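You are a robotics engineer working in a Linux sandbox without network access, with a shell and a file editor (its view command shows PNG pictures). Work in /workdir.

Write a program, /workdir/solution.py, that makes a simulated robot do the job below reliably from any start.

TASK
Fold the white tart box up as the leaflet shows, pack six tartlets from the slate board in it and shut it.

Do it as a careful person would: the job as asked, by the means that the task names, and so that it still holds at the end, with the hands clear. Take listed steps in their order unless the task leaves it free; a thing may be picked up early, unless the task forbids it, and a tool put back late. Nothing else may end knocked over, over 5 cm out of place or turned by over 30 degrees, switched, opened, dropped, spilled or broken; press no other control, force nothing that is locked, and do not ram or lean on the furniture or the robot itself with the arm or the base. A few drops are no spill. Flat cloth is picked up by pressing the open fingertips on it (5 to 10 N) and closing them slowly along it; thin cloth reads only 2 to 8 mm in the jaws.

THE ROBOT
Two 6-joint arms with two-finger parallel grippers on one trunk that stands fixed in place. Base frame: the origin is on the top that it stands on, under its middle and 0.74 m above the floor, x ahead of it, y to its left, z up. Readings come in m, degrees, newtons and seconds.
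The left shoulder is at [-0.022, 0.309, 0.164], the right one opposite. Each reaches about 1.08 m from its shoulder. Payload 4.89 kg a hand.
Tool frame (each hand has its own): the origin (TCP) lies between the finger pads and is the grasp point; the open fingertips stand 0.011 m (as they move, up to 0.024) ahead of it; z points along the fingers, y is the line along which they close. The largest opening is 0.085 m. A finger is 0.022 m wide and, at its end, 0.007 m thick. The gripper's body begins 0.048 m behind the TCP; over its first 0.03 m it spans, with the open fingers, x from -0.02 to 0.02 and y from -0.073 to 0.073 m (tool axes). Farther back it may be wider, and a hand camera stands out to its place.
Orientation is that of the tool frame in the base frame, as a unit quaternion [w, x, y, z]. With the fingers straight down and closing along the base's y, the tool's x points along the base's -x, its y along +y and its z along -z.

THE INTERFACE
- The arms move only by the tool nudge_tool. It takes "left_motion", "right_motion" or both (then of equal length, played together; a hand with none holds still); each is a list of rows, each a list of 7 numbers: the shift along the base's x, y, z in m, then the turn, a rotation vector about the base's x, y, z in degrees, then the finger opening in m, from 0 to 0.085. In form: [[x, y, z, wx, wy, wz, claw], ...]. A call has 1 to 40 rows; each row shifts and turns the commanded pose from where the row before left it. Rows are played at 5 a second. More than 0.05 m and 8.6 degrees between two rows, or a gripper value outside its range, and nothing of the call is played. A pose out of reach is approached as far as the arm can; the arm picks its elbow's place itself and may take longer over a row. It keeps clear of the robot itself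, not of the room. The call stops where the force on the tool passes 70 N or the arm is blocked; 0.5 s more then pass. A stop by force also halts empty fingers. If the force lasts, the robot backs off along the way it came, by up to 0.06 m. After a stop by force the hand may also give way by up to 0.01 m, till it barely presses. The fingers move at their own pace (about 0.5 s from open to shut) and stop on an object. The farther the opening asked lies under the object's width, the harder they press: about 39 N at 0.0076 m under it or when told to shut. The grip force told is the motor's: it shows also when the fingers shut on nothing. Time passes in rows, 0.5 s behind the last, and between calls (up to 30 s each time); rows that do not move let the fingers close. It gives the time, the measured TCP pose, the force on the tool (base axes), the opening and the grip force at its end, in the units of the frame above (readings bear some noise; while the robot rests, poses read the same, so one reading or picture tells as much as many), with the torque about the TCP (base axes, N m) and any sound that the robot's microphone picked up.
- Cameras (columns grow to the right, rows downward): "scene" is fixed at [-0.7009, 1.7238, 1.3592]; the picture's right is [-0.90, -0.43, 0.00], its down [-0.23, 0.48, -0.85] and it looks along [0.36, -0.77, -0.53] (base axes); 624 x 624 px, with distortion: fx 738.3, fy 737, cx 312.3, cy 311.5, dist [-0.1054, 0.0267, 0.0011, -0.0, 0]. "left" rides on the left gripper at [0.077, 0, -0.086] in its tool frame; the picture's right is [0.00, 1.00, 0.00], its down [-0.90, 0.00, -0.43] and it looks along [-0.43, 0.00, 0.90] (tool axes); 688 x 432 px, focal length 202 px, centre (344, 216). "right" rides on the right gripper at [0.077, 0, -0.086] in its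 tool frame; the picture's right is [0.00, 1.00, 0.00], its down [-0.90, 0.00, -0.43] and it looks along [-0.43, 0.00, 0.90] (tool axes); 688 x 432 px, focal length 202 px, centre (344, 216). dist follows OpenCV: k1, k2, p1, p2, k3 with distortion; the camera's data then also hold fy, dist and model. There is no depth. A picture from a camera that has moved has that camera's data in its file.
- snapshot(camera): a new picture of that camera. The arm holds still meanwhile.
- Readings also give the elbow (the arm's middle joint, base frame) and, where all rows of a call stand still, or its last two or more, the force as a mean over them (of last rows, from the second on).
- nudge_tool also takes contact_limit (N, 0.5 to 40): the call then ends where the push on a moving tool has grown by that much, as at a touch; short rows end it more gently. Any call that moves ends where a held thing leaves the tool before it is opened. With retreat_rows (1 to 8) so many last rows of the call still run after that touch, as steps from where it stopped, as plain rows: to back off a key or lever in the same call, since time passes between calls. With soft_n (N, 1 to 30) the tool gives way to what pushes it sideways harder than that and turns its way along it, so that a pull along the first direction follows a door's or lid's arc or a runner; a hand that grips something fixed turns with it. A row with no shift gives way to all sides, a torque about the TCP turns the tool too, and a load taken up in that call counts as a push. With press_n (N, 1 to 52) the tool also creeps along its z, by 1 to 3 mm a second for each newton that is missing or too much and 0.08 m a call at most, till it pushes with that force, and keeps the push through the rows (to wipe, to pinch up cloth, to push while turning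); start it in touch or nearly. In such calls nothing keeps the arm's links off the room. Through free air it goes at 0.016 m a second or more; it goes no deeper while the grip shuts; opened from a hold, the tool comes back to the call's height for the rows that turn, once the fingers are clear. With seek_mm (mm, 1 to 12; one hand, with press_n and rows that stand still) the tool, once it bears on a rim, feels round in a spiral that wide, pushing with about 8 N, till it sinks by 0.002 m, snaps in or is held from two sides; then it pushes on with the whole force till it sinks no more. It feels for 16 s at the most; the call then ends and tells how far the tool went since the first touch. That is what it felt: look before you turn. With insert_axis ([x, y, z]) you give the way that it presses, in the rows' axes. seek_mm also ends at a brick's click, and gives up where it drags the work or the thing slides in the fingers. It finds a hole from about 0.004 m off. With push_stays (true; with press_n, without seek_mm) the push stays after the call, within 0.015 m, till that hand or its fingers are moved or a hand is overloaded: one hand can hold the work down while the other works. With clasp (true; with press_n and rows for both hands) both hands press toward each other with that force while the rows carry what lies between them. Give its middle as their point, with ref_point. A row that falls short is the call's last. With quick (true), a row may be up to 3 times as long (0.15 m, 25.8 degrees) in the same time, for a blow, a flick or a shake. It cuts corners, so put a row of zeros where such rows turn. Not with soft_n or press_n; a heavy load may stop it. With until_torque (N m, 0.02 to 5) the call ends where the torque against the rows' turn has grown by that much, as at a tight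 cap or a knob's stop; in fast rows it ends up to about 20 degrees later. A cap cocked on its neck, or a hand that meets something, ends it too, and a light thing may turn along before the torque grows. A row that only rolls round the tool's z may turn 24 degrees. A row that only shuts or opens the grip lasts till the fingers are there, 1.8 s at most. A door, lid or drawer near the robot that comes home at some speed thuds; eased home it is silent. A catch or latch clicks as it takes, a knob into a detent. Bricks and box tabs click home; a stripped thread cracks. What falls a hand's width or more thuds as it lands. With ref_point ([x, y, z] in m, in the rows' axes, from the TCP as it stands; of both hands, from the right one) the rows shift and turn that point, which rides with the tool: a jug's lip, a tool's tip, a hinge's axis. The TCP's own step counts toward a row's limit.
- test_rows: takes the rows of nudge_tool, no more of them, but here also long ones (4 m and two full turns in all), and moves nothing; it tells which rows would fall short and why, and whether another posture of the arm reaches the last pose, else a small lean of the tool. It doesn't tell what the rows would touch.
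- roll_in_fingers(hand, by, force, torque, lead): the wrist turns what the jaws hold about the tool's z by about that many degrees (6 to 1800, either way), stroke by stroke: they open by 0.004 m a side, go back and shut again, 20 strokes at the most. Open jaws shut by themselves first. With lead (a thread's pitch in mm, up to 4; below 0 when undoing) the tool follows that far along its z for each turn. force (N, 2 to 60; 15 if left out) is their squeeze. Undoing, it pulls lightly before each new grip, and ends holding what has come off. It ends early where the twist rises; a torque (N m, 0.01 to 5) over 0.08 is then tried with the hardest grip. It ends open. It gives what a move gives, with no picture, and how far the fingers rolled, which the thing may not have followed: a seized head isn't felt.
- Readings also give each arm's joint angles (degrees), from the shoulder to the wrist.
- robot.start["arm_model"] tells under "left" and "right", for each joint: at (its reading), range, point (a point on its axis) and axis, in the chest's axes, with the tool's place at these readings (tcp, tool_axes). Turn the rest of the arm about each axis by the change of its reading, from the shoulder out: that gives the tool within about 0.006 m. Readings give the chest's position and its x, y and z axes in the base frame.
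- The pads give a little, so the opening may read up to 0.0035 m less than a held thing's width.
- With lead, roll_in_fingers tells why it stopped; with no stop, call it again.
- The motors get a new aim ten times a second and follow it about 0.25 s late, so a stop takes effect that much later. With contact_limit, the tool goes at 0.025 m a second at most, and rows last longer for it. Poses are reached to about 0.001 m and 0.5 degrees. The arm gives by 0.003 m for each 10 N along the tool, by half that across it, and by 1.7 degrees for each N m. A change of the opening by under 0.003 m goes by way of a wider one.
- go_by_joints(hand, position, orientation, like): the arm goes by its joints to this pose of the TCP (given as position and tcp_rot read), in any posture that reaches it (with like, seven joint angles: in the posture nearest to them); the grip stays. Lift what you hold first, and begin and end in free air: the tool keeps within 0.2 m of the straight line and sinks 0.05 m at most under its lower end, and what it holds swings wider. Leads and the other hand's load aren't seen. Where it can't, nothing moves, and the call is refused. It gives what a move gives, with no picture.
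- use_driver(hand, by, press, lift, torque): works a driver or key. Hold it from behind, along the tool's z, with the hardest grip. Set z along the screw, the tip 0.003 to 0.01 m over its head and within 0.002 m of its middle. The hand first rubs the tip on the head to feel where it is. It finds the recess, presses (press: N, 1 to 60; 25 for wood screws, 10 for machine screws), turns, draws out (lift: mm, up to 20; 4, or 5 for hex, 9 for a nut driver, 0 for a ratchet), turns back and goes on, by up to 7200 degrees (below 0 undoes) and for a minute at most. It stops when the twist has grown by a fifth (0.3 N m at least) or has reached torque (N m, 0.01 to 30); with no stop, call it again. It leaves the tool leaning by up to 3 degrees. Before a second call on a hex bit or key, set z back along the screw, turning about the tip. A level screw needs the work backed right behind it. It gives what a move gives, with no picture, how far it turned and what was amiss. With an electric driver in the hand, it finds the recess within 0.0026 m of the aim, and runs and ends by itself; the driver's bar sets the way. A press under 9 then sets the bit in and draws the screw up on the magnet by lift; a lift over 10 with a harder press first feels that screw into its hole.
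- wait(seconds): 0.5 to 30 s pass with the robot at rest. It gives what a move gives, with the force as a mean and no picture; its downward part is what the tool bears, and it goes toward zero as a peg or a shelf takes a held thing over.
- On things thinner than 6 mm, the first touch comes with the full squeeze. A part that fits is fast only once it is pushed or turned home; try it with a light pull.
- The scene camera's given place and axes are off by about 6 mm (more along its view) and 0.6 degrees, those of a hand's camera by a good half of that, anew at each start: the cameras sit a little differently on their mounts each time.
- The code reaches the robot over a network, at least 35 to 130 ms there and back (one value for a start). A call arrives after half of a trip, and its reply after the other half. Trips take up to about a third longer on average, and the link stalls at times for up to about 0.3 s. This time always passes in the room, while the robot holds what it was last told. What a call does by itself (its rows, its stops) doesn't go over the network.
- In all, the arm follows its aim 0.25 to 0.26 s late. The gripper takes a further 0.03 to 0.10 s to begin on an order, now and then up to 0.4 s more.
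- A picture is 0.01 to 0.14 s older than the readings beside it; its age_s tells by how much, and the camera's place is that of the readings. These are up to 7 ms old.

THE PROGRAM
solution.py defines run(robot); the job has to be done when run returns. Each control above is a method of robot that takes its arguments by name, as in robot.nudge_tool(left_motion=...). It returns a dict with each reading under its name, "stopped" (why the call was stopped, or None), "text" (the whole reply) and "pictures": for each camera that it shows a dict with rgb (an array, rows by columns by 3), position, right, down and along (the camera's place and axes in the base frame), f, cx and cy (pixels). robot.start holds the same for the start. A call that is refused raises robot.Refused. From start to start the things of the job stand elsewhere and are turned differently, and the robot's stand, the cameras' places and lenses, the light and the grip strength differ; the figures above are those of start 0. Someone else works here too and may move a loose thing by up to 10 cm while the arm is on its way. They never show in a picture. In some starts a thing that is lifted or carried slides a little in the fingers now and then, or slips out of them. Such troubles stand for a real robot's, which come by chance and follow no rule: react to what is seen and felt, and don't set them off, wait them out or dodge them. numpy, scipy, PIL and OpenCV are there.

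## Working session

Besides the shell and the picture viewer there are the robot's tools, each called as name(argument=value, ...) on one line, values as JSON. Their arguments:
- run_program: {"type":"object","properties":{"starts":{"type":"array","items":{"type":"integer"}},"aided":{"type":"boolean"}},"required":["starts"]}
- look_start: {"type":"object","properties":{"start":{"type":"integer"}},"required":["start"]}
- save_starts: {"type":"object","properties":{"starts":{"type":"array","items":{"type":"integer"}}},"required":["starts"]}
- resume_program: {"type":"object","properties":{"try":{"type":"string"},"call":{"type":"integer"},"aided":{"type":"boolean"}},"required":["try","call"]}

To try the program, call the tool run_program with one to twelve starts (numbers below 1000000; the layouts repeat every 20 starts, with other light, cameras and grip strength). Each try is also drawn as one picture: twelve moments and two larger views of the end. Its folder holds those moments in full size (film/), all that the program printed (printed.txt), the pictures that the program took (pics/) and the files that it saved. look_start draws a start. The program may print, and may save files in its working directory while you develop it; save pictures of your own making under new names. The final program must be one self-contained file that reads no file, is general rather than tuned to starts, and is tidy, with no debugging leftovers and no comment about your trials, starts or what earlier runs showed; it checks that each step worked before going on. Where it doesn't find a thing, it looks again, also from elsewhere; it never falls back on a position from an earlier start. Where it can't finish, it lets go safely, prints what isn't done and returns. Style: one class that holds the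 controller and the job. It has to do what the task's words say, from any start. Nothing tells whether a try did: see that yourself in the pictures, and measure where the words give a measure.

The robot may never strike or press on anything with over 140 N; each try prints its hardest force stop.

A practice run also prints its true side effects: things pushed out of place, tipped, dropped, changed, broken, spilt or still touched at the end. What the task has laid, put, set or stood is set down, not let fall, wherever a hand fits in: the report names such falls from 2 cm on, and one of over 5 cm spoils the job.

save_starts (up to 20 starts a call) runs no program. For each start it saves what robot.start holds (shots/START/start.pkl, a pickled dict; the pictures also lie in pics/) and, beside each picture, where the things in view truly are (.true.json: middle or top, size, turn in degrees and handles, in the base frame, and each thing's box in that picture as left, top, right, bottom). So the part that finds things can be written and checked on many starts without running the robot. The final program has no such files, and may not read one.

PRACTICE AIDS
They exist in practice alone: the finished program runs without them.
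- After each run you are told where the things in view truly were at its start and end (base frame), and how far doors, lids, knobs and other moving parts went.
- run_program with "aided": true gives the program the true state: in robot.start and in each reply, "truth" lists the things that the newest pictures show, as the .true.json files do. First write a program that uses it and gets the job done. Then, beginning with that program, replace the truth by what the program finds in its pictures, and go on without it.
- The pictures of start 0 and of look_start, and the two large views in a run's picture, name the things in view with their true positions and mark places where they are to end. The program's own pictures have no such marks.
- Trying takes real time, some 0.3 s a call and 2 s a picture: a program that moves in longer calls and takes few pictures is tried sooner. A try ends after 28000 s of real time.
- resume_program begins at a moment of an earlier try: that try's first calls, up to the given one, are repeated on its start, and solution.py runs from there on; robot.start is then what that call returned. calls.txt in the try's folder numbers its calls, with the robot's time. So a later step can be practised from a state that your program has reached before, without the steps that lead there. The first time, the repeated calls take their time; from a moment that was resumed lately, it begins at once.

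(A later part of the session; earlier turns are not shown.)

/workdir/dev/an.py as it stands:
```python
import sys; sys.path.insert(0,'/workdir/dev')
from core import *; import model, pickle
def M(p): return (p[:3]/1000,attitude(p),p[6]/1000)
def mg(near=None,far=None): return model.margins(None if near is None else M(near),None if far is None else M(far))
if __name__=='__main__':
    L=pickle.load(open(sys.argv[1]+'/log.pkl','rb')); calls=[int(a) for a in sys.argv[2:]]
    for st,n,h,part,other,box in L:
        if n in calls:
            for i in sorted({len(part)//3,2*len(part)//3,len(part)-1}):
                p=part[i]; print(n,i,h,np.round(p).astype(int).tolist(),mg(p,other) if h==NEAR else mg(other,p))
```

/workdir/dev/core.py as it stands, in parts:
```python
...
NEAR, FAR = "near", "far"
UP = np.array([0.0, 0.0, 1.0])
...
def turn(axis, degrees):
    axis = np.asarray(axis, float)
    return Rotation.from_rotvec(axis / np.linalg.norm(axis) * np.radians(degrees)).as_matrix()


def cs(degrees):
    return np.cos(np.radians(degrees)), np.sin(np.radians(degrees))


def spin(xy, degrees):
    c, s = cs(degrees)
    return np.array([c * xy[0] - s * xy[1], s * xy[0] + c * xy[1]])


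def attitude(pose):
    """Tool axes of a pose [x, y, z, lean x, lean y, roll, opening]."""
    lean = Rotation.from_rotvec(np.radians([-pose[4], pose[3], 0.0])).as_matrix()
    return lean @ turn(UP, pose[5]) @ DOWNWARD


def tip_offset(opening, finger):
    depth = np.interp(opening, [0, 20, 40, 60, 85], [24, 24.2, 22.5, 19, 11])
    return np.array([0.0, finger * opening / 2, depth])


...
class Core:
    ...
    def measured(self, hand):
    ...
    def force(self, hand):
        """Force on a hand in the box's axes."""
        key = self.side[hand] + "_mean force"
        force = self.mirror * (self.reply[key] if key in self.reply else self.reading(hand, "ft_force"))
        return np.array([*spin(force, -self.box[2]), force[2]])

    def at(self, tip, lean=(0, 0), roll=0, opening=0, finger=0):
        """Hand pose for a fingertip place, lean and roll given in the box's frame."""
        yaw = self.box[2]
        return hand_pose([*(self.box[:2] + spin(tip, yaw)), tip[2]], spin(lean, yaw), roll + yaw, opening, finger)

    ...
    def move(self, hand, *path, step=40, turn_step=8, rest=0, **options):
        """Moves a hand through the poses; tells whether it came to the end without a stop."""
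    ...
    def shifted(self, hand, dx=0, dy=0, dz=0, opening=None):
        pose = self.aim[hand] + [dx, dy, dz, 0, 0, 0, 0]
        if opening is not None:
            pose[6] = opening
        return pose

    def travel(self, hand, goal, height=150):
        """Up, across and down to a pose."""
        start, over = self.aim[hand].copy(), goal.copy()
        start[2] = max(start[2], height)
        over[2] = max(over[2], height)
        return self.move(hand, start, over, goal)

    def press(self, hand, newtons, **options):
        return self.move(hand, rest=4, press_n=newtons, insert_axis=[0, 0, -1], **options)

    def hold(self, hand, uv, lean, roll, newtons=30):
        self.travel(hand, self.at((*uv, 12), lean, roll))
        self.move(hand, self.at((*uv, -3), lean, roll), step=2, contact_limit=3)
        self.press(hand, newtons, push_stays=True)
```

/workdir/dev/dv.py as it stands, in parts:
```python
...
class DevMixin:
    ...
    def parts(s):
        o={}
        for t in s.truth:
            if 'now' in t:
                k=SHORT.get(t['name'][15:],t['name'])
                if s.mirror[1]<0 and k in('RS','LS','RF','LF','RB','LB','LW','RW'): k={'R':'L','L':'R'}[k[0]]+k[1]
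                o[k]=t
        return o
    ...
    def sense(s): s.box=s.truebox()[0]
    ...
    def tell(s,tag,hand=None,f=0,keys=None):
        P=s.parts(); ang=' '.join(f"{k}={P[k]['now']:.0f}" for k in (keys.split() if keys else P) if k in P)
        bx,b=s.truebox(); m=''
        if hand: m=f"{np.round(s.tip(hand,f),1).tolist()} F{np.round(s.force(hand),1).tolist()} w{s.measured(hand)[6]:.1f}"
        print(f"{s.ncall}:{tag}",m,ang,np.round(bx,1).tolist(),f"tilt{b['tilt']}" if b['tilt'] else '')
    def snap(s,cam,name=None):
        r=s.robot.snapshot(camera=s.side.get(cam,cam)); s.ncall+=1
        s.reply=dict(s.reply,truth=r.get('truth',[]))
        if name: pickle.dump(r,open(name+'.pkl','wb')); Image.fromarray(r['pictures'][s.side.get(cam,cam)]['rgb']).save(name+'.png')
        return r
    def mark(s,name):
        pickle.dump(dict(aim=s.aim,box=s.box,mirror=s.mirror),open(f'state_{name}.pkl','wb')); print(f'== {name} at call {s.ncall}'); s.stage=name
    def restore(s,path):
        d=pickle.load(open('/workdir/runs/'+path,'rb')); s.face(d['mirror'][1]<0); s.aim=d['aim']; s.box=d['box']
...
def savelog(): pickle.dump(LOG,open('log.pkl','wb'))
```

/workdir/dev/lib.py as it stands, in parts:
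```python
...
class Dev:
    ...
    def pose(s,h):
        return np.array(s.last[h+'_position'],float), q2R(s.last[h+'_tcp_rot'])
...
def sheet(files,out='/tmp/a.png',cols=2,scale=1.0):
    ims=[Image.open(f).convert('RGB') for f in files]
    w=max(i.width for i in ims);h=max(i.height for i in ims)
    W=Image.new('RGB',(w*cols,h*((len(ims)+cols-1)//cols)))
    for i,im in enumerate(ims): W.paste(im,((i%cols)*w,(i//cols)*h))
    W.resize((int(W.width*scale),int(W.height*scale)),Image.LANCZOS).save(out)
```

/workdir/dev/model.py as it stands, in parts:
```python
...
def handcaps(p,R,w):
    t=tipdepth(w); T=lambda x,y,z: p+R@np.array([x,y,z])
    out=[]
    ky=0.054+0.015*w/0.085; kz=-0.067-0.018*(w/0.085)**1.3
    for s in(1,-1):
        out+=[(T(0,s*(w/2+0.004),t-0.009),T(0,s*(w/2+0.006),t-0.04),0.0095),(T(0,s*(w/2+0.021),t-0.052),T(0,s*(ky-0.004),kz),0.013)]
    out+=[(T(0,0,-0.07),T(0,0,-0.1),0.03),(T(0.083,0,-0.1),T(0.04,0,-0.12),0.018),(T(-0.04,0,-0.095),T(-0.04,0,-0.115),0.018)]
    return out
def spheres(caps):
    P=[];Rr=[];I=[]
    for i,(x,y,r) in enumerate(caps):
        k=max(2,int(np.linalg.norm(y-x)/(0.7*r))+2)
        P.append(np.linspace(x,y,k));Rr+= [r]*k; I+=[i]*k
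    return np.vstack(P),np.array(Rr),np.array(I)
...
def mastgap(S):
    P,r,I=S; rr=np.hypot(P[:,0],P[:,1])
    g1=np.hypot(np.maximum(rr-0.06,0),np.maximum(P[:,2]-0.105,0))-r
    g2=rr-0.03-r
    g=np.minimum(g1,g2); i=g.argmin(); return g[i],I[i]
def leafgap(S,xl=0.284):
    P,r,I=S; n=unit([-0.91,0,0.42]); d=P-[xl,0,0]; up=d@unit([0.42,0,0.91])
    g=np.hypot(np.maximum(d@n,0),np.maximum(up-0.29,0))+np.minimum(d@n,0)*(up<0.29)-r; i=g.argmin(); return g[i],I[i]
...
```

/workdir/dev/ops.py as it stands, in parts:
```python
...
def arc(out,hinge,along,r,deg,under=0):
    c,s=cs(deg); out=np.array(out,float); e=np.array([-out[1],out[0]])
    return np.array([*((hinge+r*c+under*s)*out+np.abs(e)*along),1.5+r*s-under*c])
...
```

```bash
cd /workdir; cat > dev/card.py <<'E'
from core import *
def _panels():
    P={'base':(None,None,None,[(-106.5,-81.5),(106.5,-81.5),(106.5,81.5),(-106.5,81.5)])}
    band=lambda u,a,b:[(-u,a),(u,a),(u,b),(-u,b)]
    P['FW']=('base',(0,-81.5),(0,-1),band(106.5,-126.7,-81.5))
    P['WT']=('FW',(0,-126.7),(0,-1),band(106.5,-133.4,-126.7))
    P['IW']=('WT',(0,-133.4),(0,-1),band(103,-175,-133.4))
    P['BW']=('base',(0,81.5),(0,1),band(106.5,81.5,126.7))
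    P['LID']=('BW',(0,126.7),(0,1),band(103,126.7,280))
    P['FL']=('LID',(0,280),(0,1),[(-97,280),(97,280),(87,316),(-87,316)])
    for s,n in((1,'R'),(-1,'L')):
        m=lambda pts:[(s*u,v) for u,v in pts]
        P[n+'S']=('base',(s*106.5,0),(s,0),m([(106.5,-78.2),(151.7,-78.2),(151.7,78.2),(106.5,78.2)]))
        P[n+'F']=(n+'S',(0,-78.2),(0,-1),m([(109,-78.2),(109,-135.5),(141,-135.5),(150.5,-120.5),(150.5,-78.2)]))
        P[n+'B']=(n+'S',(0,78.2),(0,1),m([(109,78.2),(109,128.8),(141,128.8),(150.5,113.8),(150.5,78.2)]))
        P[n+'W']=('LID',(s*103,0),(s,0),m([(103,133),(120,140),(133,155),(138.5,173),(138.5,259),(103,272)]))
    return P
PANELS=_panels()
def frames(ang):
    T={}
    for n,(par,h,o,_) in PANELS.items():
        if par is None: T[n]=(np.eye(3),np.zeros(3)); continue
        R=turn((o[1],-o[0],0),ang.get(n,0)); h=np.array([*h,1.5]); Rp,tp=T[par]
        T[n]=(Rp@R,Rp@(h-R@h)+tp)
    return T
import cv2
def _grid(poly):
    poly=np.array(poly,np.float32); lo,hi=poly.min(0),poly.max(0)
    g=[(u,v) for u in np.linspace(lo[0],hi[0],int((hi[0]-lo[0])/6)+2) for v in np.linspace(lo[1],hi[1],int((hi[1]-lo[1])/6)+2) if cv2.pointPolygonTest(poly,(float(u),float(v)),True)>-0.1]
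    return np.column_stack([g,np.full(len(g),1.5)])
GRID={n:_grid(p[3]) for n,p in PANELS.items()}
def cloud(box,ang,names=None):
    T=frames(ang); out={}
    for n in names or PANELS:
        X=GRID[n]@T[n][0].T+T[n][1]; out[n]=X@turn(UP,box[2]).T+[box[0],box[1],0]
    return out
def handboxes(w):
    t=tip_offset(w,0)[2]; B=[]
    for s in(1,-1):
        B+=[('pad',11,(s*w/2,s*(w/2+7)),(t-37.5,t)),('plate',11,(s*(w/2+7),s*(w/2+12)),(t-48,t-7)),('knuckle',15,(s*w/2,s*(w/2+32)),(t-66,t-44))]
    k=62+w*11/85
    B+=[('links',20,(-k,k),(-95,-55)),('palm',20,(-35,35),(-60,-48)),('body',38,(-38,38),(-200,-80))]
    out=[(n,np.array([0,sum(y)/2,sum(z)/2]),np.array([x,abs(y[1]-y[0])/2,abs(z[1]-z[0])/2])) for n,x,y,z in B]
    return out+[('cam',np.array([83,0,-102]),np.array([20,21,20])),('arm',np.array([50,0,-122]),np.array([30,18,12])),('box',np.array([-43,0,-105]),np.array([10,20,20]))]
def handgap(pose,C,skip=()):
    R=attitude(pose); best=(1e9,)
    for pn,X in C.items():
        L=(X-pose[:3])@R
        for n,c,h in handboxes(pose[6]):
            if (pn,n) in skip or ('*',n) in skip or (pn,'*') in skip: continue
            d=np.abs(L-c)-h; g=(np.linalg.norm(np.maximum(d,0),axis=1)+np.minimum(d.max(1),0)).min()-1.5
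            if g<best[0]: best=(round(float(g),1),pn,n)
    return best
def tablegap(pose):
    R=attitude(pose); return min((round(float(pose[2]+(R@c)[2]-np.abs(R[2])@h),1),n) for n,c,h in handboxes(pose[6]) if n!='pad')
E
cat >> dev/an.py <<'E'
import card
def sph(hand,p):
    res=model.ik(1 if hand==NEAR else -1,*M(p)[:2])
    if res is None: return None
    q,caps=res; hc=model.handcaps(*M(p)); S=model.spheres(caps+hc)
    lim=np.minimum(q-model.RANGE[:,0],model.RANGE[:,1]-q); lim[2]+=5
    own=model.gap(model.spheres(caps[5:]+hc),model.spheres(caps[:3]))[0]*1e3
    return S,dict(own=own-26,mast=model.mastgap(S)[0]*1e3,leaf=model.leafgap(S)[0]*1e3+8,lim=(lim.min()-3)*2,wr=(min(abs(q[4]),180-abs(q[4]))-15)*2)
class F(Core):
    def __init__(s,box): s.box=np.array(box,float)
def best(hand,make,leans,rolls,others=(),extra=None,top=3,cap=25):
    res=[]
    O=[sph(FAR if hand==NEAR else NEAR,o)[0] for o in others]
    for l in leans:
        for r in rolls:
            worst={}
            for i,p in enumerate(make(l,r)):
                x=sph(hand,p)
                if x is None: worst={'ik':-999}; break
                S,m=x
                if O: m['NF']=min(model.gap(S,o)[0]*1e3 for o in O)-8
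                if extra and min(m.values())>-10: m.update(extra(i,p))
                for k,v in m.items(): worst[k]=min(worst.get(k,999),v)
                if min(worst.values())<-25: break
            res.append((min(min(worst.values()),cap)-0.05*np.hypot(*l),l,r,{k:round(v) for k,v in worst.items() if v<40}))
    res.sort(key=lambda x:-x[0]); return [(l,r,m) for _,l,r,m in res[:top]]
LEANS=[(a,b) for a in range(-30,31,10) for b in range(-30,31,10) if np.hypot(a,b)<37]
E
cat > /tmp/k.py <<'E'
import sys; sys.path.insert(0,'/workdir/dev')
from an import *
def earpath(s,sg,end,l,roll,z):
    out=[]
    for deg in(-25,20,60,100,145):
        c,si=cs(deg); along=np.array([-sg*si,end*c]); back=np.array([sg*c,end*si]); b=spin(back,-roll)
        half=1.5+abs(b[0])*11+abs(b[1])*11
        out.append(s.at((*(np.array([106.5*sg,78.2*end])+along*32+back*half),z),l,roll))
    return out
for box in((108,200,0),(140,210,0)):
  s=F(box); print(box)
  for sg,end in((1,-1),(1,1),(-1,-1),(-1,1)):
    n='R' if sg>0 else 'L'; e=n+('F' if end<0 else 'B')
    Cs=[card.cloud(s.box,{'RS':84,'LS':84,e:d},[n+'S',e]) for d in(-25,20,60,100,145)]
    for hand,rolls in((NEAR,(45,0,-45,-90,-135,-180)),(FAR,(-45,0,45,90,135,180))):
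        def ex(i,p): return {'card':card.handgap(p,Cs[i],{(e,'pad'),(e,'plate')})[0]*3}
        print(e,hand,best(hand,lambda l,r:earpath(s,sg,end,l,r,16),LEANS,rolls,extra=ex,top=2))
E
time python3 /tmp/k.py
```

```text
(108, 200, 0)
RF near [((0, 0), 45, {'lim': 31, 'card': 27}), ((0, 0), 0, {'lim': 31, 'card': 27})]
RF far [((0, 0), -45, {'card': 27}), ((0, 0), 0, {'card': 27})]
RB near [((10, -10), 45, {'own': 12, 'leaf': 26, 'lim': 18, 'card': 9}), ((10, -10), -90, {'own': 11, 'leaf': 14, 'lim': 17, 'card': 9})]
RB far [((0, -10), 90, {'mast': 25, 'leaf': 31, 'card': 23}), ((0, -10), -45, {'mast': 25, 'leaf': 35, 'card': 22})]
LF near [((30, 0), -135, {'mast': 7, 'lim': 32, 'card': 18}), ((30, 10), 45, {'own': 19, 'mast': 5, 'lim': 19, 'card': 4})]
LF far [((30, 10), 45, {'mast': 5, 'card': 4}), ((30, 10), 90, {'mast': 7, 'card': 4})]
LB near [((-20, -20), 45, {'own': 7, 'lim': 16, 'card': 0}), ((-10, -20), 45, {'own': -4, 'lim': 13, 'card': 1})]
LB far [((10, 0), -45, {'mast': 31, 'card': 30}), ((10, 0), 0, {'mast': 30, 'card': 26})]
(140, 210, 0)
RF near [((-30, -10), 0, {'mast': 33, 'leaf': 21, 'lim': 28, 'card': 26}), ((-30, -10), -180, {'mast': 33, 'leaf': 21, 'lim': 28, 'card': 26})]
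RF far [((-10, 0), 0, {'leaf': 19, 'card': 25}), ((-10, -10), 0, {'leaf': 18, 'card': 30})]
RB near [((0, -20), -45, {'own': 13, 'leaf': 16, 'lim': 17, 'card': 6}), ((0, -20), 45, {'own': 13, 'leaf': 9, 'lim': 17, 'card': 5})]
RB far [((-10, -10), 45, {'mast': 16, 'leaf': 17, 'card': 21}), ((-10, -10), 90, {'mast': 16, 'leaf': 15, 'card': 16})]
LF near [((20, 0), -135, {'mast': 20, 'lim': 28, 'card': 25}), ((30, 0), -90, {'mast': 20, 'lim': 34, 'card': 21})]
LF far [((0, 20), 90, {'mast': 10, 'card': 13}), ((20, 10), 45, {'mast': 8, 'card': 13})]
LB near [((-10, -30), 45, {'own': -1, 'lim': 17, 'card': -12}), ((-10, -30), -135, {'own': -3, 'lim': 17, 'card': -12})]
LB far [((0, 0), -45, {'mast': 27, 'card': 29}), ((0, 0), 0, {'mast': 27, 'card': 29})]
real	0m13.796s
user	0m13.805s
sys	0m0.044s
```

```bash
cd /workdir; cat >> dev/an.py <<'E'
def earpath(s,sg,end,l,roll,z):
    out=[]
    for deg in(-25,20,60,100,145):
        c,si=cs(deg); along=np.array([-sg*si,end*c]); back=np.array([sg*c,end*si]); b=spin(back,-roll)
        half=1.5+abs(b[0])*11+abs(b[1])*11
        out.append(s.at((*(np.array([106.5*sg,78.2*end])+along*32+back*half),z),l,roll))
    return out
ROLLS={NEAR:(45,0,-45,-90,-135,-180),FAR:(-45,0,45,90,135,180)}
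def holder(s,hand,others,uvs,C,top=2):
    res=[]
    for uv in uvs:
        for l,r,m in best(hand,lambda l,r:[s.at((*uv,3),l,r)],LEANS,ROLLS[hand],others,extra=lambda i,p:{'card':card.handgap(p,C)[0]*2},top=1):
            res.append((min(list(m.values())+[25])-0.05*np.hypot(*l),uv,l,r,m))
    res.sort(key=lambda x:-x[0]); return [x[1:] for x in res[:top]]
E
cat > /tmp/k.py <<'E'
import sys; sys.path.insert(0,'/workdir/dev')
from an import *
FINE=[(a,b) for a in range(-30,36,5) for b in range(-35,16,5) if np.hypot(a,b)<38]
for box,sg,end in(((108,200,0),-1,1),((108,185,0),-1,1),((135,180,0),-1,1),((108,200,0),-1,-1),((108,220,0),-1,-1),((135,225,0),-1,-1),((108,200,0),1,1),((108,200,0),1,-1)):
    s=F(box)
    n='R' if sg>0 else 'L'; e=n+('F' if end<0 else 'B')
    Cs=[card.cloud(s.box,{'RS':84,'LS':84,e:d},[n+'S',e]) for d in(-25,20,60,100,145)]
    def ex(i,p): return {'card':card.handgap(p,Cs[i],{(e,'pad'),(e,'plate')})[0]*3}
    b=best(NEAR,lambda l,r:earpath(s,sg,end,l,r,18),FINE,(60,30,0,-30,-60,-90,-120,-150,-180),extra=ex,top=2); print(box,e,b)
    C=card.cloud(s.box,{'RS':84,'LS':84},['RS','LS'])
    print('     hold',holder(s,FAR,earpath(s,sg,end,*b[0][:2],18),[(0,-48),(60,-48),(-50,-48),(60,20),(0,-105),(70,-105)],C))
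E
time python3 /tmp/k.py
```

```text
(108, 200, 0) LB [((-20, -20), 30, {'own': 9, 'lim': 17, 'card': 7}), ((-20, -20), -150, {'own': 7, 'lim': 17, 'card': 7})]
     hold [((60, -48), (0, 0), -45, {'card': 33}), ((70, -105), (0, 0), -45, {'card': 29})]
(108, 185, 0) LB [((-15, -20), 60, {'own': 13, 'lim': 18, 'card': 8}), ((-10, -20), 60, {'own': 8, 'lim': 16, 'card': 14})]
     hold [((60, -48), (0, 0), 0, {'NF': 27}), ((70, -105), (0, 0), -45, {'card': 29})]
(135, 180, 0) LB [((-20, -20), 30, {'own': 10, 'lim': 17, 'card': 7}), ((-20, -20), -150, {'own': 10, 'lim': 17, 'card': 7})]
     hold [((60, -48), (0, 0), -45, {'card': 33}), ((60, 20), (0, 0), -45, {'NF': 29, 'card': 33})]
(108, 200, 0) LF [((30, 5), -120, {'mast': 13, 'lim': 26, 'card': 20}), ((35, 5), -120, {'mast': 13, 'lim': 28, 'card': 16})]
     hold [((70, -105), (20, -20), 135, {'leaf': 32, 'NF': 28, 'card': 29}), ((60, -48), (20, -30), 180, {'leaf': 20, 'NF': 10, 'card': 22})]
(108, 220, 0) LF [((30, 5), -120, {'own': 27, 'mast': 24, 'lim': 21, 'card': 20}), ((25, 5), -90, {'own': 21, 'mast': 21, 'lim': 20, 'card': 19})]
     hold [((70, -105), (20, -20), 135, {'leaf': 32, 'NF': 28, 'card': 29}), ((60, -48), (20, -30), 180, {'leaf': 20, 'NF': 10, 'card': 22})]
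(135, 225, 0) LF [((20, 0), -150, {'mast': 25, 'lim': 25, 'card': 29}), ((20, 0), -120, {'own': 39, 'mast': 25, 'lim': 25, 'card': 32})]
     hold [((70, -105), (10, -20), 135, {'leaf': 28, 'NF': 24}), ((0, -105), (30, -20), 135, {'leaf': 35, 'NF': 6})]
(108, 200, 0) RB [((10, -15), -60, {'own': 25, 'leaf': 22, 'lim': 21, 'card': 20}), ((5, -20), -60, {'own': 22, 'leaf': 31, 'lim': 20, 'card': 16})]
     hold [((0, -105), (10, 0), -45, {'mast': 34, 'NF': 29}), ((70, -105), (0, -10), -45, {})]
(108, 200, 0) RF [((0, 0), 60, {'leaf': 38, 'lim': 32, 'card': 33}), ((0, 0), 30, {'lim': 32, 'card': 33})]
     hold [((-50, -48), (10, -20), -45, {'mast': 2, 'NF': -2}), ((0, -105), (-10, -30), 90, {'mast': -7, 'NF': -6})]
real	0m58.993s
user	0m59.085s
sys	0m0.064s
```

```bash
cd /workdir; cat > /tmp/k.py <<'E'
import sys; sys.path.insert(0,'/workdir/dev')
from an import *
from ops import arc
s=F((106,195,0))
def stick(pt,out,l,roll): return s.at(pt+np.array([*out,0])*11,l,roll)
for sg,roll,v in((1,0,10),(-1,-180,-10),(-1,0,-10),(-1,-180,-25)):
    H=s.at((0 if sg>0 else 20,-52,3),(8,-25) if sg>0 else (18,-20),90 if sg>0 else 45)
    for r,d,lam in((50,0,3),(37,30,10),(33,90,8),(33,145,8)):
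        p=stick(arc((sg,0),106.5,v,r,d),(sg,0),(sg*lam,0),roll)
        print(sg,roll,d,{k:round(x) for k,x in sph(NEAR,p)[1].items() if x<40},round(model.gap(sph(NEAR,p)[0],sph(FAR,H)[0])[0]*1e3),{k:round(x) for k,x in sph(FAR,H)[1].items() if x<40})
s=F((125,225,0))
Cs=lambda e,n:[card.cloud(s.box,{'RS':84,'LS':84,e:d},[n+'S',e]) for d in(-25,20,60,100,145)]
C=card.cloud(s.box,{'RS':84,'LS':84,'RB':80,'LB':80},['RS','LS','RB','LB'])
FINE=[(a,b) for a in range(-30,36,5) for b in range(-25,26,5) if np.hypot(a,b)<38]
paths=[]
for sg in(-1,1):
    n='R' if sg>0 else 'L'; e=n+'F'; cs_=Cs(e,n)
    b=best(FAR,lambda l,r:earpath(s,sg,-1,l,r,14),FINE,(0,30,60,90,120,150,180),extra=lambda i,p:{'card':card.handgap(p,cs_[i],{(e,'pad'),(e,'plate')})[0]*3},top=3); print(e,b)
    path=earpath(s,sg,-1,*b[0][:2],14); paths+=path
    print('   ',holder(s,NEAR,path,[(0,0),(60,10),(60,40),(20,40),(-40,0)],C))
print(holder(s,NEAR,paths+[s.at((10,-78,15),(0,0),0,40),s.at((10,-60,40),(0,-20),0,40)],[(0,0),(60,10),(60,40),(20,40),(-40,0)],C,3))
E
time python3 /tmp/k.py
```

```text
1 0 0 {'leaf': 7, 'lim': 32} 70 {'mast': 40}
1 0 30 {'leaf': 16, 'lim': 39} 73 {'mast': 40}
1 0 90 {'lim': 34} 57 {'mast': 40}
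1 0 145 {'lim': 26} 45 {'mast': 40}
-1 -180 0 {'own': 20, 'lim': 19} 86 {'mast': 35}
-1 -180 30 {'own': 35, 'lim': 24} 92 {'mast': 35}
-1 -180 90 {'own': 28, 'lim': 22} 70 {'mast': 35}
-1 -180 145 {'own': 8, 'lim': 16} 45 {'mast': 35}
-1 0 0 {'own': 20, 'lim': 19} 125 {'mast': 35}
-1 0 30 {'own': 35, 'lim': 24} 126 {'mast': 35}
-1 0 90 {'own': 28, 'lim': 22} 97 {'mast': 35}
-1 0 145 {'own': 8, 'lim': 16} 69 {'mast': 35}
-1 -180 0 {'own': 31, 'lim': 23} 81 {'mast': 35}
-1 -180 30 {'lim': 27} 88 {'mast': 35}
-1 -180 90 {'own': 39, 'lim': 25} 65 {'mast': 35}
-1 -180 145 {'own': 21, 'lim': 20} 38 {'mast': 35}
LF [((35, -5), 120, {'mast': 12, 'card': 19}), ((35, -5), 30, {'mast': 16, 'card': 12}), ((35, 0), 60, {'mast': 12, 'card': 16})]
    [((60, 10), (20, 0), 0, {'own': 25, 'lim': 28, 'NF': 16, 'card': 34}), ((60, 40), (30, 0), 0, {'own': 24, 'leaf': 29, 'lim': 33, 'NF': 22, 'card': 12})]
RF [((0, -5), 0, {'leaf': 30, 'card': 26}), ((0, -5), 30, {'leaf': 31, 'card': 25}), ((0, -5), 120, {'leaf': 25, 'card': 25})]
    [((-40, 0), (-30, -20), 0, {'lim': 26, 'NF': 21, 'card': 23}), ((60, 40), (30, 0), 0, {'own': 24, 'leaf': 29, 'lim': 33, 'NF': 4, 'card': 12})]
[((60, 40), (30, 0), 0, {'own': 24, 'leaf': 29, 'lim': 33, 'NF': 4, 'card': 12}), ((20, 40), (20, 0), -135, {'own': 5, 'lim': 15, 'NF': 3, 'card': 26}), ((60, 10), (20, 20), -135, {'own': 0, 'leaf': 26, 'lim': 14, 'NF': 9, 'card': -1})]
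real	0m16.042s
user	0m16.044s
sys	0m0.080s
```

```bash
cd /workdir; python3 - <<'E'
import re
s=open('dev/core.py').read()
s=s.replace('''        return self.move(hand, start, over, goal)
''','''        done = self.move(hand, start, over, goal)
        now = self.measured(hand)
        if np.linalg.norm((now - goal)[:3]) > 1.5:
            self.aim[hand] = np.append(now[:6], goal[6])
            done = self.move(hand, goal, step=10)
        return done
''')
open('dev/core.py','w').write(s)
E
cat > dev/ops.py <<'E'
from dv import *
def arc(out,hinge,along,r,deg,under=0):
    c,s=cs(deg); out=np.array(out,float); e=np.array([-out[1],out[0]])
    return np.array([*((hinge+r*c+under*s)*out+np.abs(e)*along),1.5+r*s-under*c])
class J(DevMixin,Core):
    def drag_to(s,goal,uv=(30,-30),lean=(5,-8)):
        for k in range(8):
            s.sense(); e=np.array(goal)-s.box[:2]
            if np.linalg.norm(e)<3: break
            d=e/0.8; d*=min(1,70/np.linalg.norm(d))
            roll=(np.degrees(np.arctan2(d[1],d[0]))-10)%180+10-s.box[2]
            s.travel(FAR,s.at((*uv,12),lean,roll),90); s.move(FAR,s.at((*uv,-3),lean,roll),step=2,contact_limit=3); s.press(FAR,10)
            s.move(FAR,s.shifted(FAR,*d),step=4,press_n=10,insert_axis=[0,0,-1]); s.move(FAR,s.shifted(FAR,dz=20)); s.tell(f'drag {np.round(d)}',keys='x')
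    def edge(s,point,out,lean,roll):
        """Shut fingers whose tip edge on the side away from out lies at the point."""
        pose=s.at(point,lean,roll); R=attitude(pose); o=np.array([*spin(out,s.box[2]),0])
        pose[:3]+=R[:,0]*11*np.sign(R[:,0]@o); return pose
    def catch_edge(s,hand,P,R,out,k):
        s.travel(hand,P(R+6,0,2,10),120)
        dz=-2.5
        for i in range(4):
            s.move(hand,P(R+6,0,2,dz),step=3,rest=2); f=s.force(hand)[2]
            if 1<f<6: break
            dz+=(f-3)/3.5 if f>1 else -1
        r=R-3
        for i in range(5):
            s.move(hand,P(r,0,2,dz),step=1.5,rest=2); f=s.force(hand)[:2]@out
            if 7.5<f<12: break
            r-=np.clip((9.5-f)/3,-2,2.5)
        s.tell(f'edge dz{dz:.1f} r{r:.1f}',hand,0,k); return r,dz
    def fold_side(s,sg,top=146):
        out=np.array((sg,0)); v=10 if sg>0 else -22; roll=0 if sg>0 else -180; k='RS RF RB' if sg>0 else 'LS LF LB'
        def P(r,deg,lam,dz=0,under=0): return s.edge(arc(out,106.5,v,r,deg,under)+[0,0,dz],out,(sg*lam,0),roll)
        r,dz=s.catch_edge(NEAR,P,45.2,out,k)
        s.move(NEAR,P(r-1,5,5,dz),P(r-2,10,9,dz),P(r-2,16,12,dz),step=1.2,rest=2); s.tell('16',NEAR,0,k)
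        s.move(NEAR,P(r-2,22,14,dz),P(r-2,28,14,dz),step=1.5,rest=2); s.tell('28',NEAR,0,k)
        s.move(NEAR,P(46,15,10,-2),P(49,0,8,0),step=3,rest=2); s.tell('back',NEAR,0,k)
        s.move(NEAR,P(r+1,0,8,0),P(r-1,15,10,-2),P(r-3,30,12,-2),step=2.5,rest=2); s.tell('30',NEAR,0,k)
        s.move(NEAR,P(36,45,12),P(34,60,12),step=2.5,rest=2); s.tell('60',NEAR,0,k)
        s.move(NEAR,*[P(33,d,8,0,1.5) for d in(75,90,105,120,135)],P(33,top,8,0,0),step=3,rest=25); s.tell('top',NEAR,0,k)
        s.move(NEAR,*[P(36,d,8,0,1.5) for d in(130,110,90,70)],P(45,65,8,30),step=6); s.tell('free',NEAR,0,k)
    def fold_ear(s,hand,sg,end,lean,roll,z=14,top=150):
        k=('R' if sg>0 else 'L'); k=f"{k}S {k}{'F' if end<0 else 'B'}"
        R=attitude([0,0,0,*lean,roll]); rise=(46-z)/-R[2,2]
        corners=np.array([R@[x,y*(7 if h==0 else 12),-h] for x in(-11,11) for y in(-1,1) for h in(0,8,rise)])
        def P(deg,dz=0,r=32):
            c,si=cs(deg); along=np.array([-sg*si,end*c]); back=np.array([sg*c,end*si])
            depth=corners[:,:2]@back; wgt=np.exp(-(depth-depth.min())/2); touch=wgt@corners[:,:2]/wgt.sum()
            return s.at((*(np.array([106.5*sg,78.2*end])+along*(r-touch@along)+back*(1.5-depth.min())),z+dz),lean,roll)
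        s.travel(hand,P(-22,45),110); s.move(hand,P(-22),step=10); s.tell('ear0',hand,0,k)
        s.move(hand,*[P(d) for d in range(-15,91,15)],step=5,rest=2); s.tell('ear90',hand,0,k)
        s.move(hand,*[P(d) for d in np.linspace(105,top,4)],step=4,rest=15); s.tell('eartop',hand,0,k)
        s.move(hand,P(125),P(100),P(75),P(65),P(65,55),step=8); s.tell('earfree',hand,0,k)
    def park_near(s): s.travel(NEAR,np.array([30,190,380,0,0,-90,0.]),200)
E
cat > solution.py <<'E'
import sys; sys.path.insert(0,'/workdir/dev')
from ops import *
def run(robot):
    s=J(robot)
    try:
        for h in(NEAR,FAR): p=s.aim[h].copy(); p[2]=360; s.move(h,p)
        s.move(NEAR,np.array([270,160,360,0,0,0,0.])); s.move(FAR,np.array([270,-160,360,0,0,45,0.])); s.snap(NEAR,'survey'); s.sense(); s.tell('start')
        s.park_near()
        s.drag_to((106,195)); s.sense(); s.mark('placed')
        s.hold(FAR,(0,-52),(8,-25),90); s.sense()
        s.fold_side(1); s.sense(); s.hold(FAR,(20,-52),(18,-20),45); s.fold_side(-1); s.sense(); s.mark('sides')
        s.hold(FAR,(70,-105),(15,-20),135,15)
        s.fold_ear(NEAR,-1,1,(-20,-20),30,18); s.fold_ear(NEAR,1,1,(10,-15),-60,16)
        s.park_near(); s.drag_to((128,225),(60,-105)); s.sense(); s.mark('shifted')
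        s.hold(FAR,(70,-105),(15,-20),135,15)
        s.fold_ear(NEAR,-1,-1,(22,0),-120,16)
        s.tell('ears'); s.mark('ears')
    finally: savelog()
E
```

```text
(no output)
```

run_program(starts=[13], aided=true)

```text
start 13: the program ran to its end; ended at 233 s after 99 calls; force stops 0; side effects: tart box front is still touched; picture: runs/020_start13/film.png
truly, at the start (base frame, m): white tart box middle [0.066, 0.167, 0.002], turned -11.0 degrees; tartlet middle [0.216, -0.138, 0.021], turned 109.0 degrees; white tart box inside top [0.066, 0.169, 0.003], turned -11.0 degrees; tartlet middle [0.231, -0.216, 0.021], turned 156.0 degrees; tartlet middle [0.155, -0.231, 0.021], turned 62.0 degrees; tartlet middle [0.078, -0.246, 0.021], turned -32.0 degrees; tartlet middle [0.063, -0.167, 0.021], turned -79.0 degrees; tartlet middle [0.14, -0.152, 0.021], turned 15.0 degrees; tart box leaflet middle [0.451, 0.106, 0.133], turned -95.0 degrees; white tart box right front ear middle [0.171, 0.037, 0.002], turned to -0.0 degrees (shut 90.0, open 0.0); white tart box right side middle [0.192, 0.142, 0.002], turned to 0.0 degrees (shut 90.0, open 0.0); slate board middle [0.147, -0.192, 0.006], turned -79.0 degrees; white tart box right back ear middle [0.213, 0.243, 0.002], turned to 0.0 degrees (shut 90.0, open 0.0); white tart box wall top middle [0.04, 0.04, 0.002], turned to -0.0 degrees (shut 90.0, open 0.0); white tart box inner wall middle [0.035, 0.015, 0.002], turned to 0.0 degrees (shut 90.0, open 0.0); white tart box front wall middle [0.045, 0.065, 0.002], turned to -0.0 degrees (shut 90.0, open 0.0)
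truly, at the end (base frame, m): white tart box middle [0.128, 0.226, 0.002], turned -10.0 degrees; tartlet middle [0.216, -0.138, 0.021], turned 109.0 degrees; white tart box inside top [0.128, 0.228, 0.003], turned -10.0 degrees; tartlet middle [0.231, -0.216, 0.021], turned 156.0 degrees; tartlet middle [0.155, -0.231, 0.021], turned 62.0 degrees; tartlet middle [0.078, -0.246, 0.021], turned -32.0 degrees; tartlet middle [0.063, -0.167, 0.021], turned -79.0 degrees; tartlet middle [0.14, -0.152, 0.021], turned 15.0 degrees; white tart box right front ear middle [0.237, 0.099, 0.002], turned to 0.2 degrees (shut 90.0, open 0.0); white tart box front wall middle [0.11, 0.123, 0.002], turned to 0.1 degrees (shut 90.0, open 0.0); white tart box wall top middle [0.105, 0.098, 0.002], turned to 1.2 degrees (shut 90.0, open 0.0); white tart box inner wall middle [0.101, 0.073, 0.002], turned to -0.0 degrees (shut 90.0, open 0.0); white tart box left front ear middle [-0.013, 0.142, 0.015], turned to -1.6 degrees (shut 90.0, open 0.0); white tart box right side middle [0.255, 0.204, 0.002], turned to 0.2 degrees (shut 90.0, open 0.0); white tart box left side middle [0.005, 0.247, 0.016], turned to 38.4 degrees (shut 90.0, open 0.0); white tart box right back ear middle [0.272, 0.306, 0.002], turned to 0.1 degrees (shut 90.0, open 0.0)
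truly, parts that move: white tart box right front ear turns from 90 (shut) to 0 (open) degrees: -0 at the start, -0 to 0.2 on the way, 0.2 at the end; white tart box right side turns from 90 (shut) to 0 (open) degrees: 0 at the start, 0 to 12.6 on the way, 0.2 at the end; white tart box right back ear turns from 90 (shut) to 0 (open) degrees: 0 at the start, 0 to 0.1 on the way, 0.1 at the end; white tart box wall top turns from 90 (shut) to 0 (open) degrees: -0 at the start, -0 to 1.3 on the way, 1.2 at the end; white tart box inner wall turns from 90 (shut) to 0 (open) degrees: 0 at the start, 0 to 0 on the way, -0 at the end; white tart box front wall turns from 90 (shut) to 0 (open) degrees: -0 at the start, -0.1 to 0.2 on the way, 0.1 at the end; white tart box right lid wing turns from 90 (shut) to 0 (open) degrees: 0 at the start, 0 to 0 on the way, 0 at the end; white tart box back wall turns from 90 (shut) to 0 (open) degrees: -0 at the start, -0.4 to -0 on the way, -0.4 at the end
, 9.2, 26.6] F[-0.1, -0.1, -0.2] w0.0 RS=0 RF=0 RB=0 [104.1, 195.9, -8.7] 
41:top [91.6, 9.9, 16.3] F[-0.2, -0.1, 0.1] w0.0 RS=0 RF=0 RB=0 [103.9, 196.0, -8.6] 
42:free [137.6, 9.5, 69.4] F[0.7, -0.4, 0.0] w0.0 RS=0 RF=0 RB=0 [104.1, 195.9, -8.7] 
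51:edge dz-1.1 r42.2 [-161.6, -23.3, 0.2] F[-10.0, -0.4, 3.9] w0.0 LS=0 LF=0 LB=0 [104.8, 195.9, -8.6] 
52:16 [-158.7, -22.2, 8.7] F[-9.1, 0.4, -2.2] w0.0 LS=12 LF=0 LB=0 [106.3, 195.9, -8.7] 
53:28 [-152.5, -22.7, 16.3] F[0.0, 0.3, 0.3] w0.0 LS=2 LF=0 LB=0 [106.9, 196.4, -9.0] 
54:back [-166.7, -22.3, 1.5] F[-1.5, 2.3, 7.2] w0.0 LS=2 LF=0 LB=0 [106.9, 196.4, -9.0] 
55:30 [-154.6, -21.9, 16.5] F[-14.9, 1.6, 0.9] w0.0 LS=22 LF=0 LB=0 [107.9, 196.4, -9.0] 
56:60 [-138.8, -22.5, 34.9] F[-20.8, 6.7, 21.4] w0.0 LS=53 LF=0 LB=0 [108.7, 196.1, -9.1] 
58:top [-89.7, -23.1, 20.6] F[-4.5, 0.5, 5.9] w0.0 LS=141 LF=-13 LB=-46 [108.6, 196.1, -8.9] 
59:free [-135.0, -23.3, 71.2] F[-0.6, -0.1, -0.6] w0.0 LS=96 LF=-1 LB=-25 [108.4, 196.4, -8.9] 
== sides at call 59
   !! miss 66 near 16
66:ear0 [-136.4, 106.0, 32.8] F[-20.8, 6.6, 51.8] w3.1 LS=61 LB=-11 [108.4, 196.6, -8.9] 
   !! miss 67 near 71
67:ear90 [-130.8, 107.2, 33.7] F[-24.5, -3.7, 51.8] w4.0 LS=65 LB=-11 [110.1, 196.6, -9.4] 
   !! miss 68 near 64
68:eartop [-132.1, 73.4, 17.9] F[-2.1, 1.0, 1.6] w0.0 LS=16 LB=-1 [119.0, 186.3, -10.0] 
   !! miss 69 near 76
69:earfree [-125.7, 115.5, 17.9] F[0.3, 0.1, 0.6] w0.0 LS=18 LB=-1 [122.4, 189.2, -11.6] 
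   !! miss 70 near 275
   !! miss 71 near 275
   !! miss 72 near 271
72:ear0 [-125.6, 115.5, 18.0] F[-0.4, 0.5, 1.0] w0.0 RS=0 [122.4, 189.2, -11.6] 
   !! miss 73 near 273
73:ear90 [-185.9, 114.5, 16.8] F[-0.2, -0.1, -0.0] w0.0 RS=0 [122.4, 189.2, -11.6] 
   !! miss 74 near 272
74:eartop [-191.6, 73.2, 16.5] F[0.0, 0.1, 0.0] w0.0 RS=0 [122.4, 189.2, -11.6] 
   !! miss 75 near 272
75:earfree [-181.2, 126.5, 72.3] F[-0.9, 0.3, -0.3] w0.0 RS=0 [122.4, 189.2, -11.6] 
   !! miss 76 near 272
83:drag [ 7. 45.]   [126.0, 228.0, -9.8] 
89:drag [ 2. -4.]   [127.2, 226.1, -9.7] 
== shifted at call 89
96:ear0 [-145.3, -107.6, 17.3] F[0.2, 0.1, 1.1] w0.0 LS=21 LF=-1 [127.4, 226.1, -9.7] 
97:ear90 [-77.4, -96.2, 16.9] F[0.2, 0.0, -0.0] w0.0 LS=38 LF=-2 [127.4, 226.1, -9.7] 
98:eartop [-83.8, -59.5, 16.4] F[-0.1, -0.0, 0.1] w0.0 LS=38 LF=-2 [127.7, 226.1, -9.8] 
99:earfree [-88.9, -109.0, 72.3] F[1.3, 0.3, 0.0] w0.0 LS=38 LF=-2 [127.7, 226.1, -9.8] 
99:ears  RF=0 FW=0 WT=1 IW=-0 LF=-2 RS=0 LS=38 RB=0 [127.7, 226.1, -9.8] 
== ears at call 99
```

```bash
cd /workdir; head -16 runs/020_start13/printed.txt | cut -c1-150; python3 dev/an.py runs/020_start13 66 | cut -c1-200
```

```text
5:start  RS=0 RB=0 RF=-0 RW=0 BW=-0 FW=-0 [65.9, 167.0, -11.3] 
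12:drag [50. 35.]   [94.2, 192.4, -9.5] 
18:drag [15.  3.]   [102.2, 195.2, -9.2] 
24:drag [ 5. -0.]   [105.2, 195.4, -8.9] 
== placed at call 24
34:edge dz-0.5 r40.7 [162.3, 9.3, 0.1] F[9.7, 1.3, 3.3] w0.0 RS=-0 RF=0 RB=0 [104.9, 195.4, -9.0] 
35:16 [159.5, 9.9, 8.8] F[11.0, 3.0, -1.8] w0.0 RS=13 RF=0 RB=0 [104.1, 195.9, -8.7] 
36:28 [153.5, 9.4, 15.0] F[0.3, 0.2, -0.1] w0.0 RS=0 RF=0 RB=0 [103.8, 195.9, -8.6] 
37:back [167.0, 8.5, 1.4] F[-5.2, -0.1, 10.3] w0.0 RS=0 RF=0 RB=0 [103.8, 195.9, -8.6] 
38:30 [150.9, 9.5, 13.7] F[0.1, -0.1, 0.0] w0.0 RS=0 RF=0 RB=0 [103.8, 195.9, -8.6] 
39:60 [135.9, 9.2, 26.6] F[-0.1, -0.1, -0.2] w0.0 RS=0 RF=0 RB=0 [104.1, 195.9, -8.7] 
41:top [91.6, 9.9, 16.3] F[-0.2, -0.1, 0.1] w0.0 RS=0 RF=0 RB=0 [103.9, 196.0, -8.6] 
42:free [137.6, 9.5, 69.4] F[0.7, -0.4, 0.0] w0.0 RS=0 RF=0 RB=0 [104.1, 195.9, -8.7] 
51:edge dz-1.1 r42.2 [-161.6, -23.3, 0.2] F[-10.0, -0.4, 3.9] w0.0 LS=0 LF=0 LB=0 [104.8, 195.9, -8.6] 
52:16 [-158.7, -22.2, 8.7] F[-9.1, 0.4, -2.2] w0.0 LS=12 LF=0 LB=0 [106.3, 195.9, -8.7] 
53:28 [-152.5, -22.7, 16.3] F[0.0, 0.3, 0.3] w0.0 LS=2 LF=0 LB=0 [106.9, 196.4, -9.0] 
66 2 near [-14, 315, 66, -23, -17, 21, 0] N:q[100, -32, 154, 101, 109, 125] own 30(9,1) mast 179(11) leaf 146(0) F:q[51, 16, 134, 161, 67, -73] own 170(6,2) mast 67(9) leaf 65(13) NF:229(11,14)
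66 4 near [-14, 315, 48, -23, -17, 21, 0] N:q[100, -29, 156, 106, 109, 125] own 37(9,1) mast 179(11) leaf 146(0) F:q[51, 16, 134, 161, 67, -73] own 170(6,2) mast 67(9) leaf 65(13) NF:231(11,14)
66 5 near [-14, 315, 39, -23, -17, 21, 0] N:q[100, -27, 157, 109, 109, 125] own 37(5,0) mast 179(11) leaf 146(0) F:q[51, 16, 134, 161, 67, -73] own 170(6,2) mast 67(9) leaf 65(13) NF:232(11,14)
```

```bash
cd /workdir; ls runs/020_start13/film; sed -n 56,66p runs/020_start13/calls.txt; grep -c . runs/020_start13/printed.txt
```

```text
00_0s.png
01_24s.png
02_39s.png
03_56s.png
04_68s.png
05_90s.png
06_104s.png
07_132s.png
08_152s.png
09_180s.png
10_203s.png
11_233s.png
56 123.1 s nudge_tool
57 131.7 s nudge_tool
58 133.1 s nudge_tool
59 137.2 s nudge_tool
60 141.6 s nudge_tool
61 142.5 s nudge_tool
62 143.5 s nudge_tool
63 144.9 s nudge_tool
64 151.8 s nudge_tool
65 152.6 s nudge_tool
66 154.1 s nudge_tool
50
```

```bash
cd /workdir; python3 -c "
import sys; sys.path.insert(0,'dev')
from lib import *
ims=[Image.open(f'runs/020_start13/film/{n}.png') for n in ('07_132s','08_152s')]; print(ims[0].size)
sheet([f'runs/020_start13/film/{n}.png' for n in ('07_132s','08_152s')],'/tmp/a.png')"
cat > solution.py <<'E'
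import sys; sys.path.insert(0,'/workdir/dev')
from ops import *
def run(robot):
    s=J(robot); s.restore('020_start13/state_placed.pkl')
    s.hold(FAR,(0,-52),(8,-25),90,35); s.sense()
    out=np.array((1,0))
    def P(r,deg,lam,dz=0,under=0): return s.edge(arc(out,106.5,10,r,deg,under)+[0,0,dz],out,(lam,0),0)
    def st():
        a=s.parts()['RS']['now']; p=s.measured(NEAR); R=attitude(p); z=(p[:3]+R@[11,0,24])[2]; top=1.5+45.2*cs(a)[1]+1.5*cs(a)[0]
        return f"a{a:.1f} ov{top-z:.1f} F{np.round(s.force(NEAR)[[0,2]]).astype(int).tolist()}"
    s.tell=lambda *a,**k:None
    for extra,lam,step in((0,2,1),(0,2,4),(0,10,1),(0,10,4),(3,2,1),(3,2,4),(3,10,4),(-1,2,4),(0,-6,2)):
        s.sense(); r,dz=s.catch_edge(NEAR,P,45.2,out,''); o=[st()]
        s.move(NEAR,P(r-extra,0,2,dz),P(r-extra-0.5,10,lam,dz),step=step); o.append(st())
        s.move(NEAR,rest=3); o.append(st()); s.move(NEAR,rest=10); o.append(st())
        s.move(NEAR,P(52,5,2,5),step=4)
        print(extra,lam,step,' | '.join(o))
E
```

```text
(640, 400)
```

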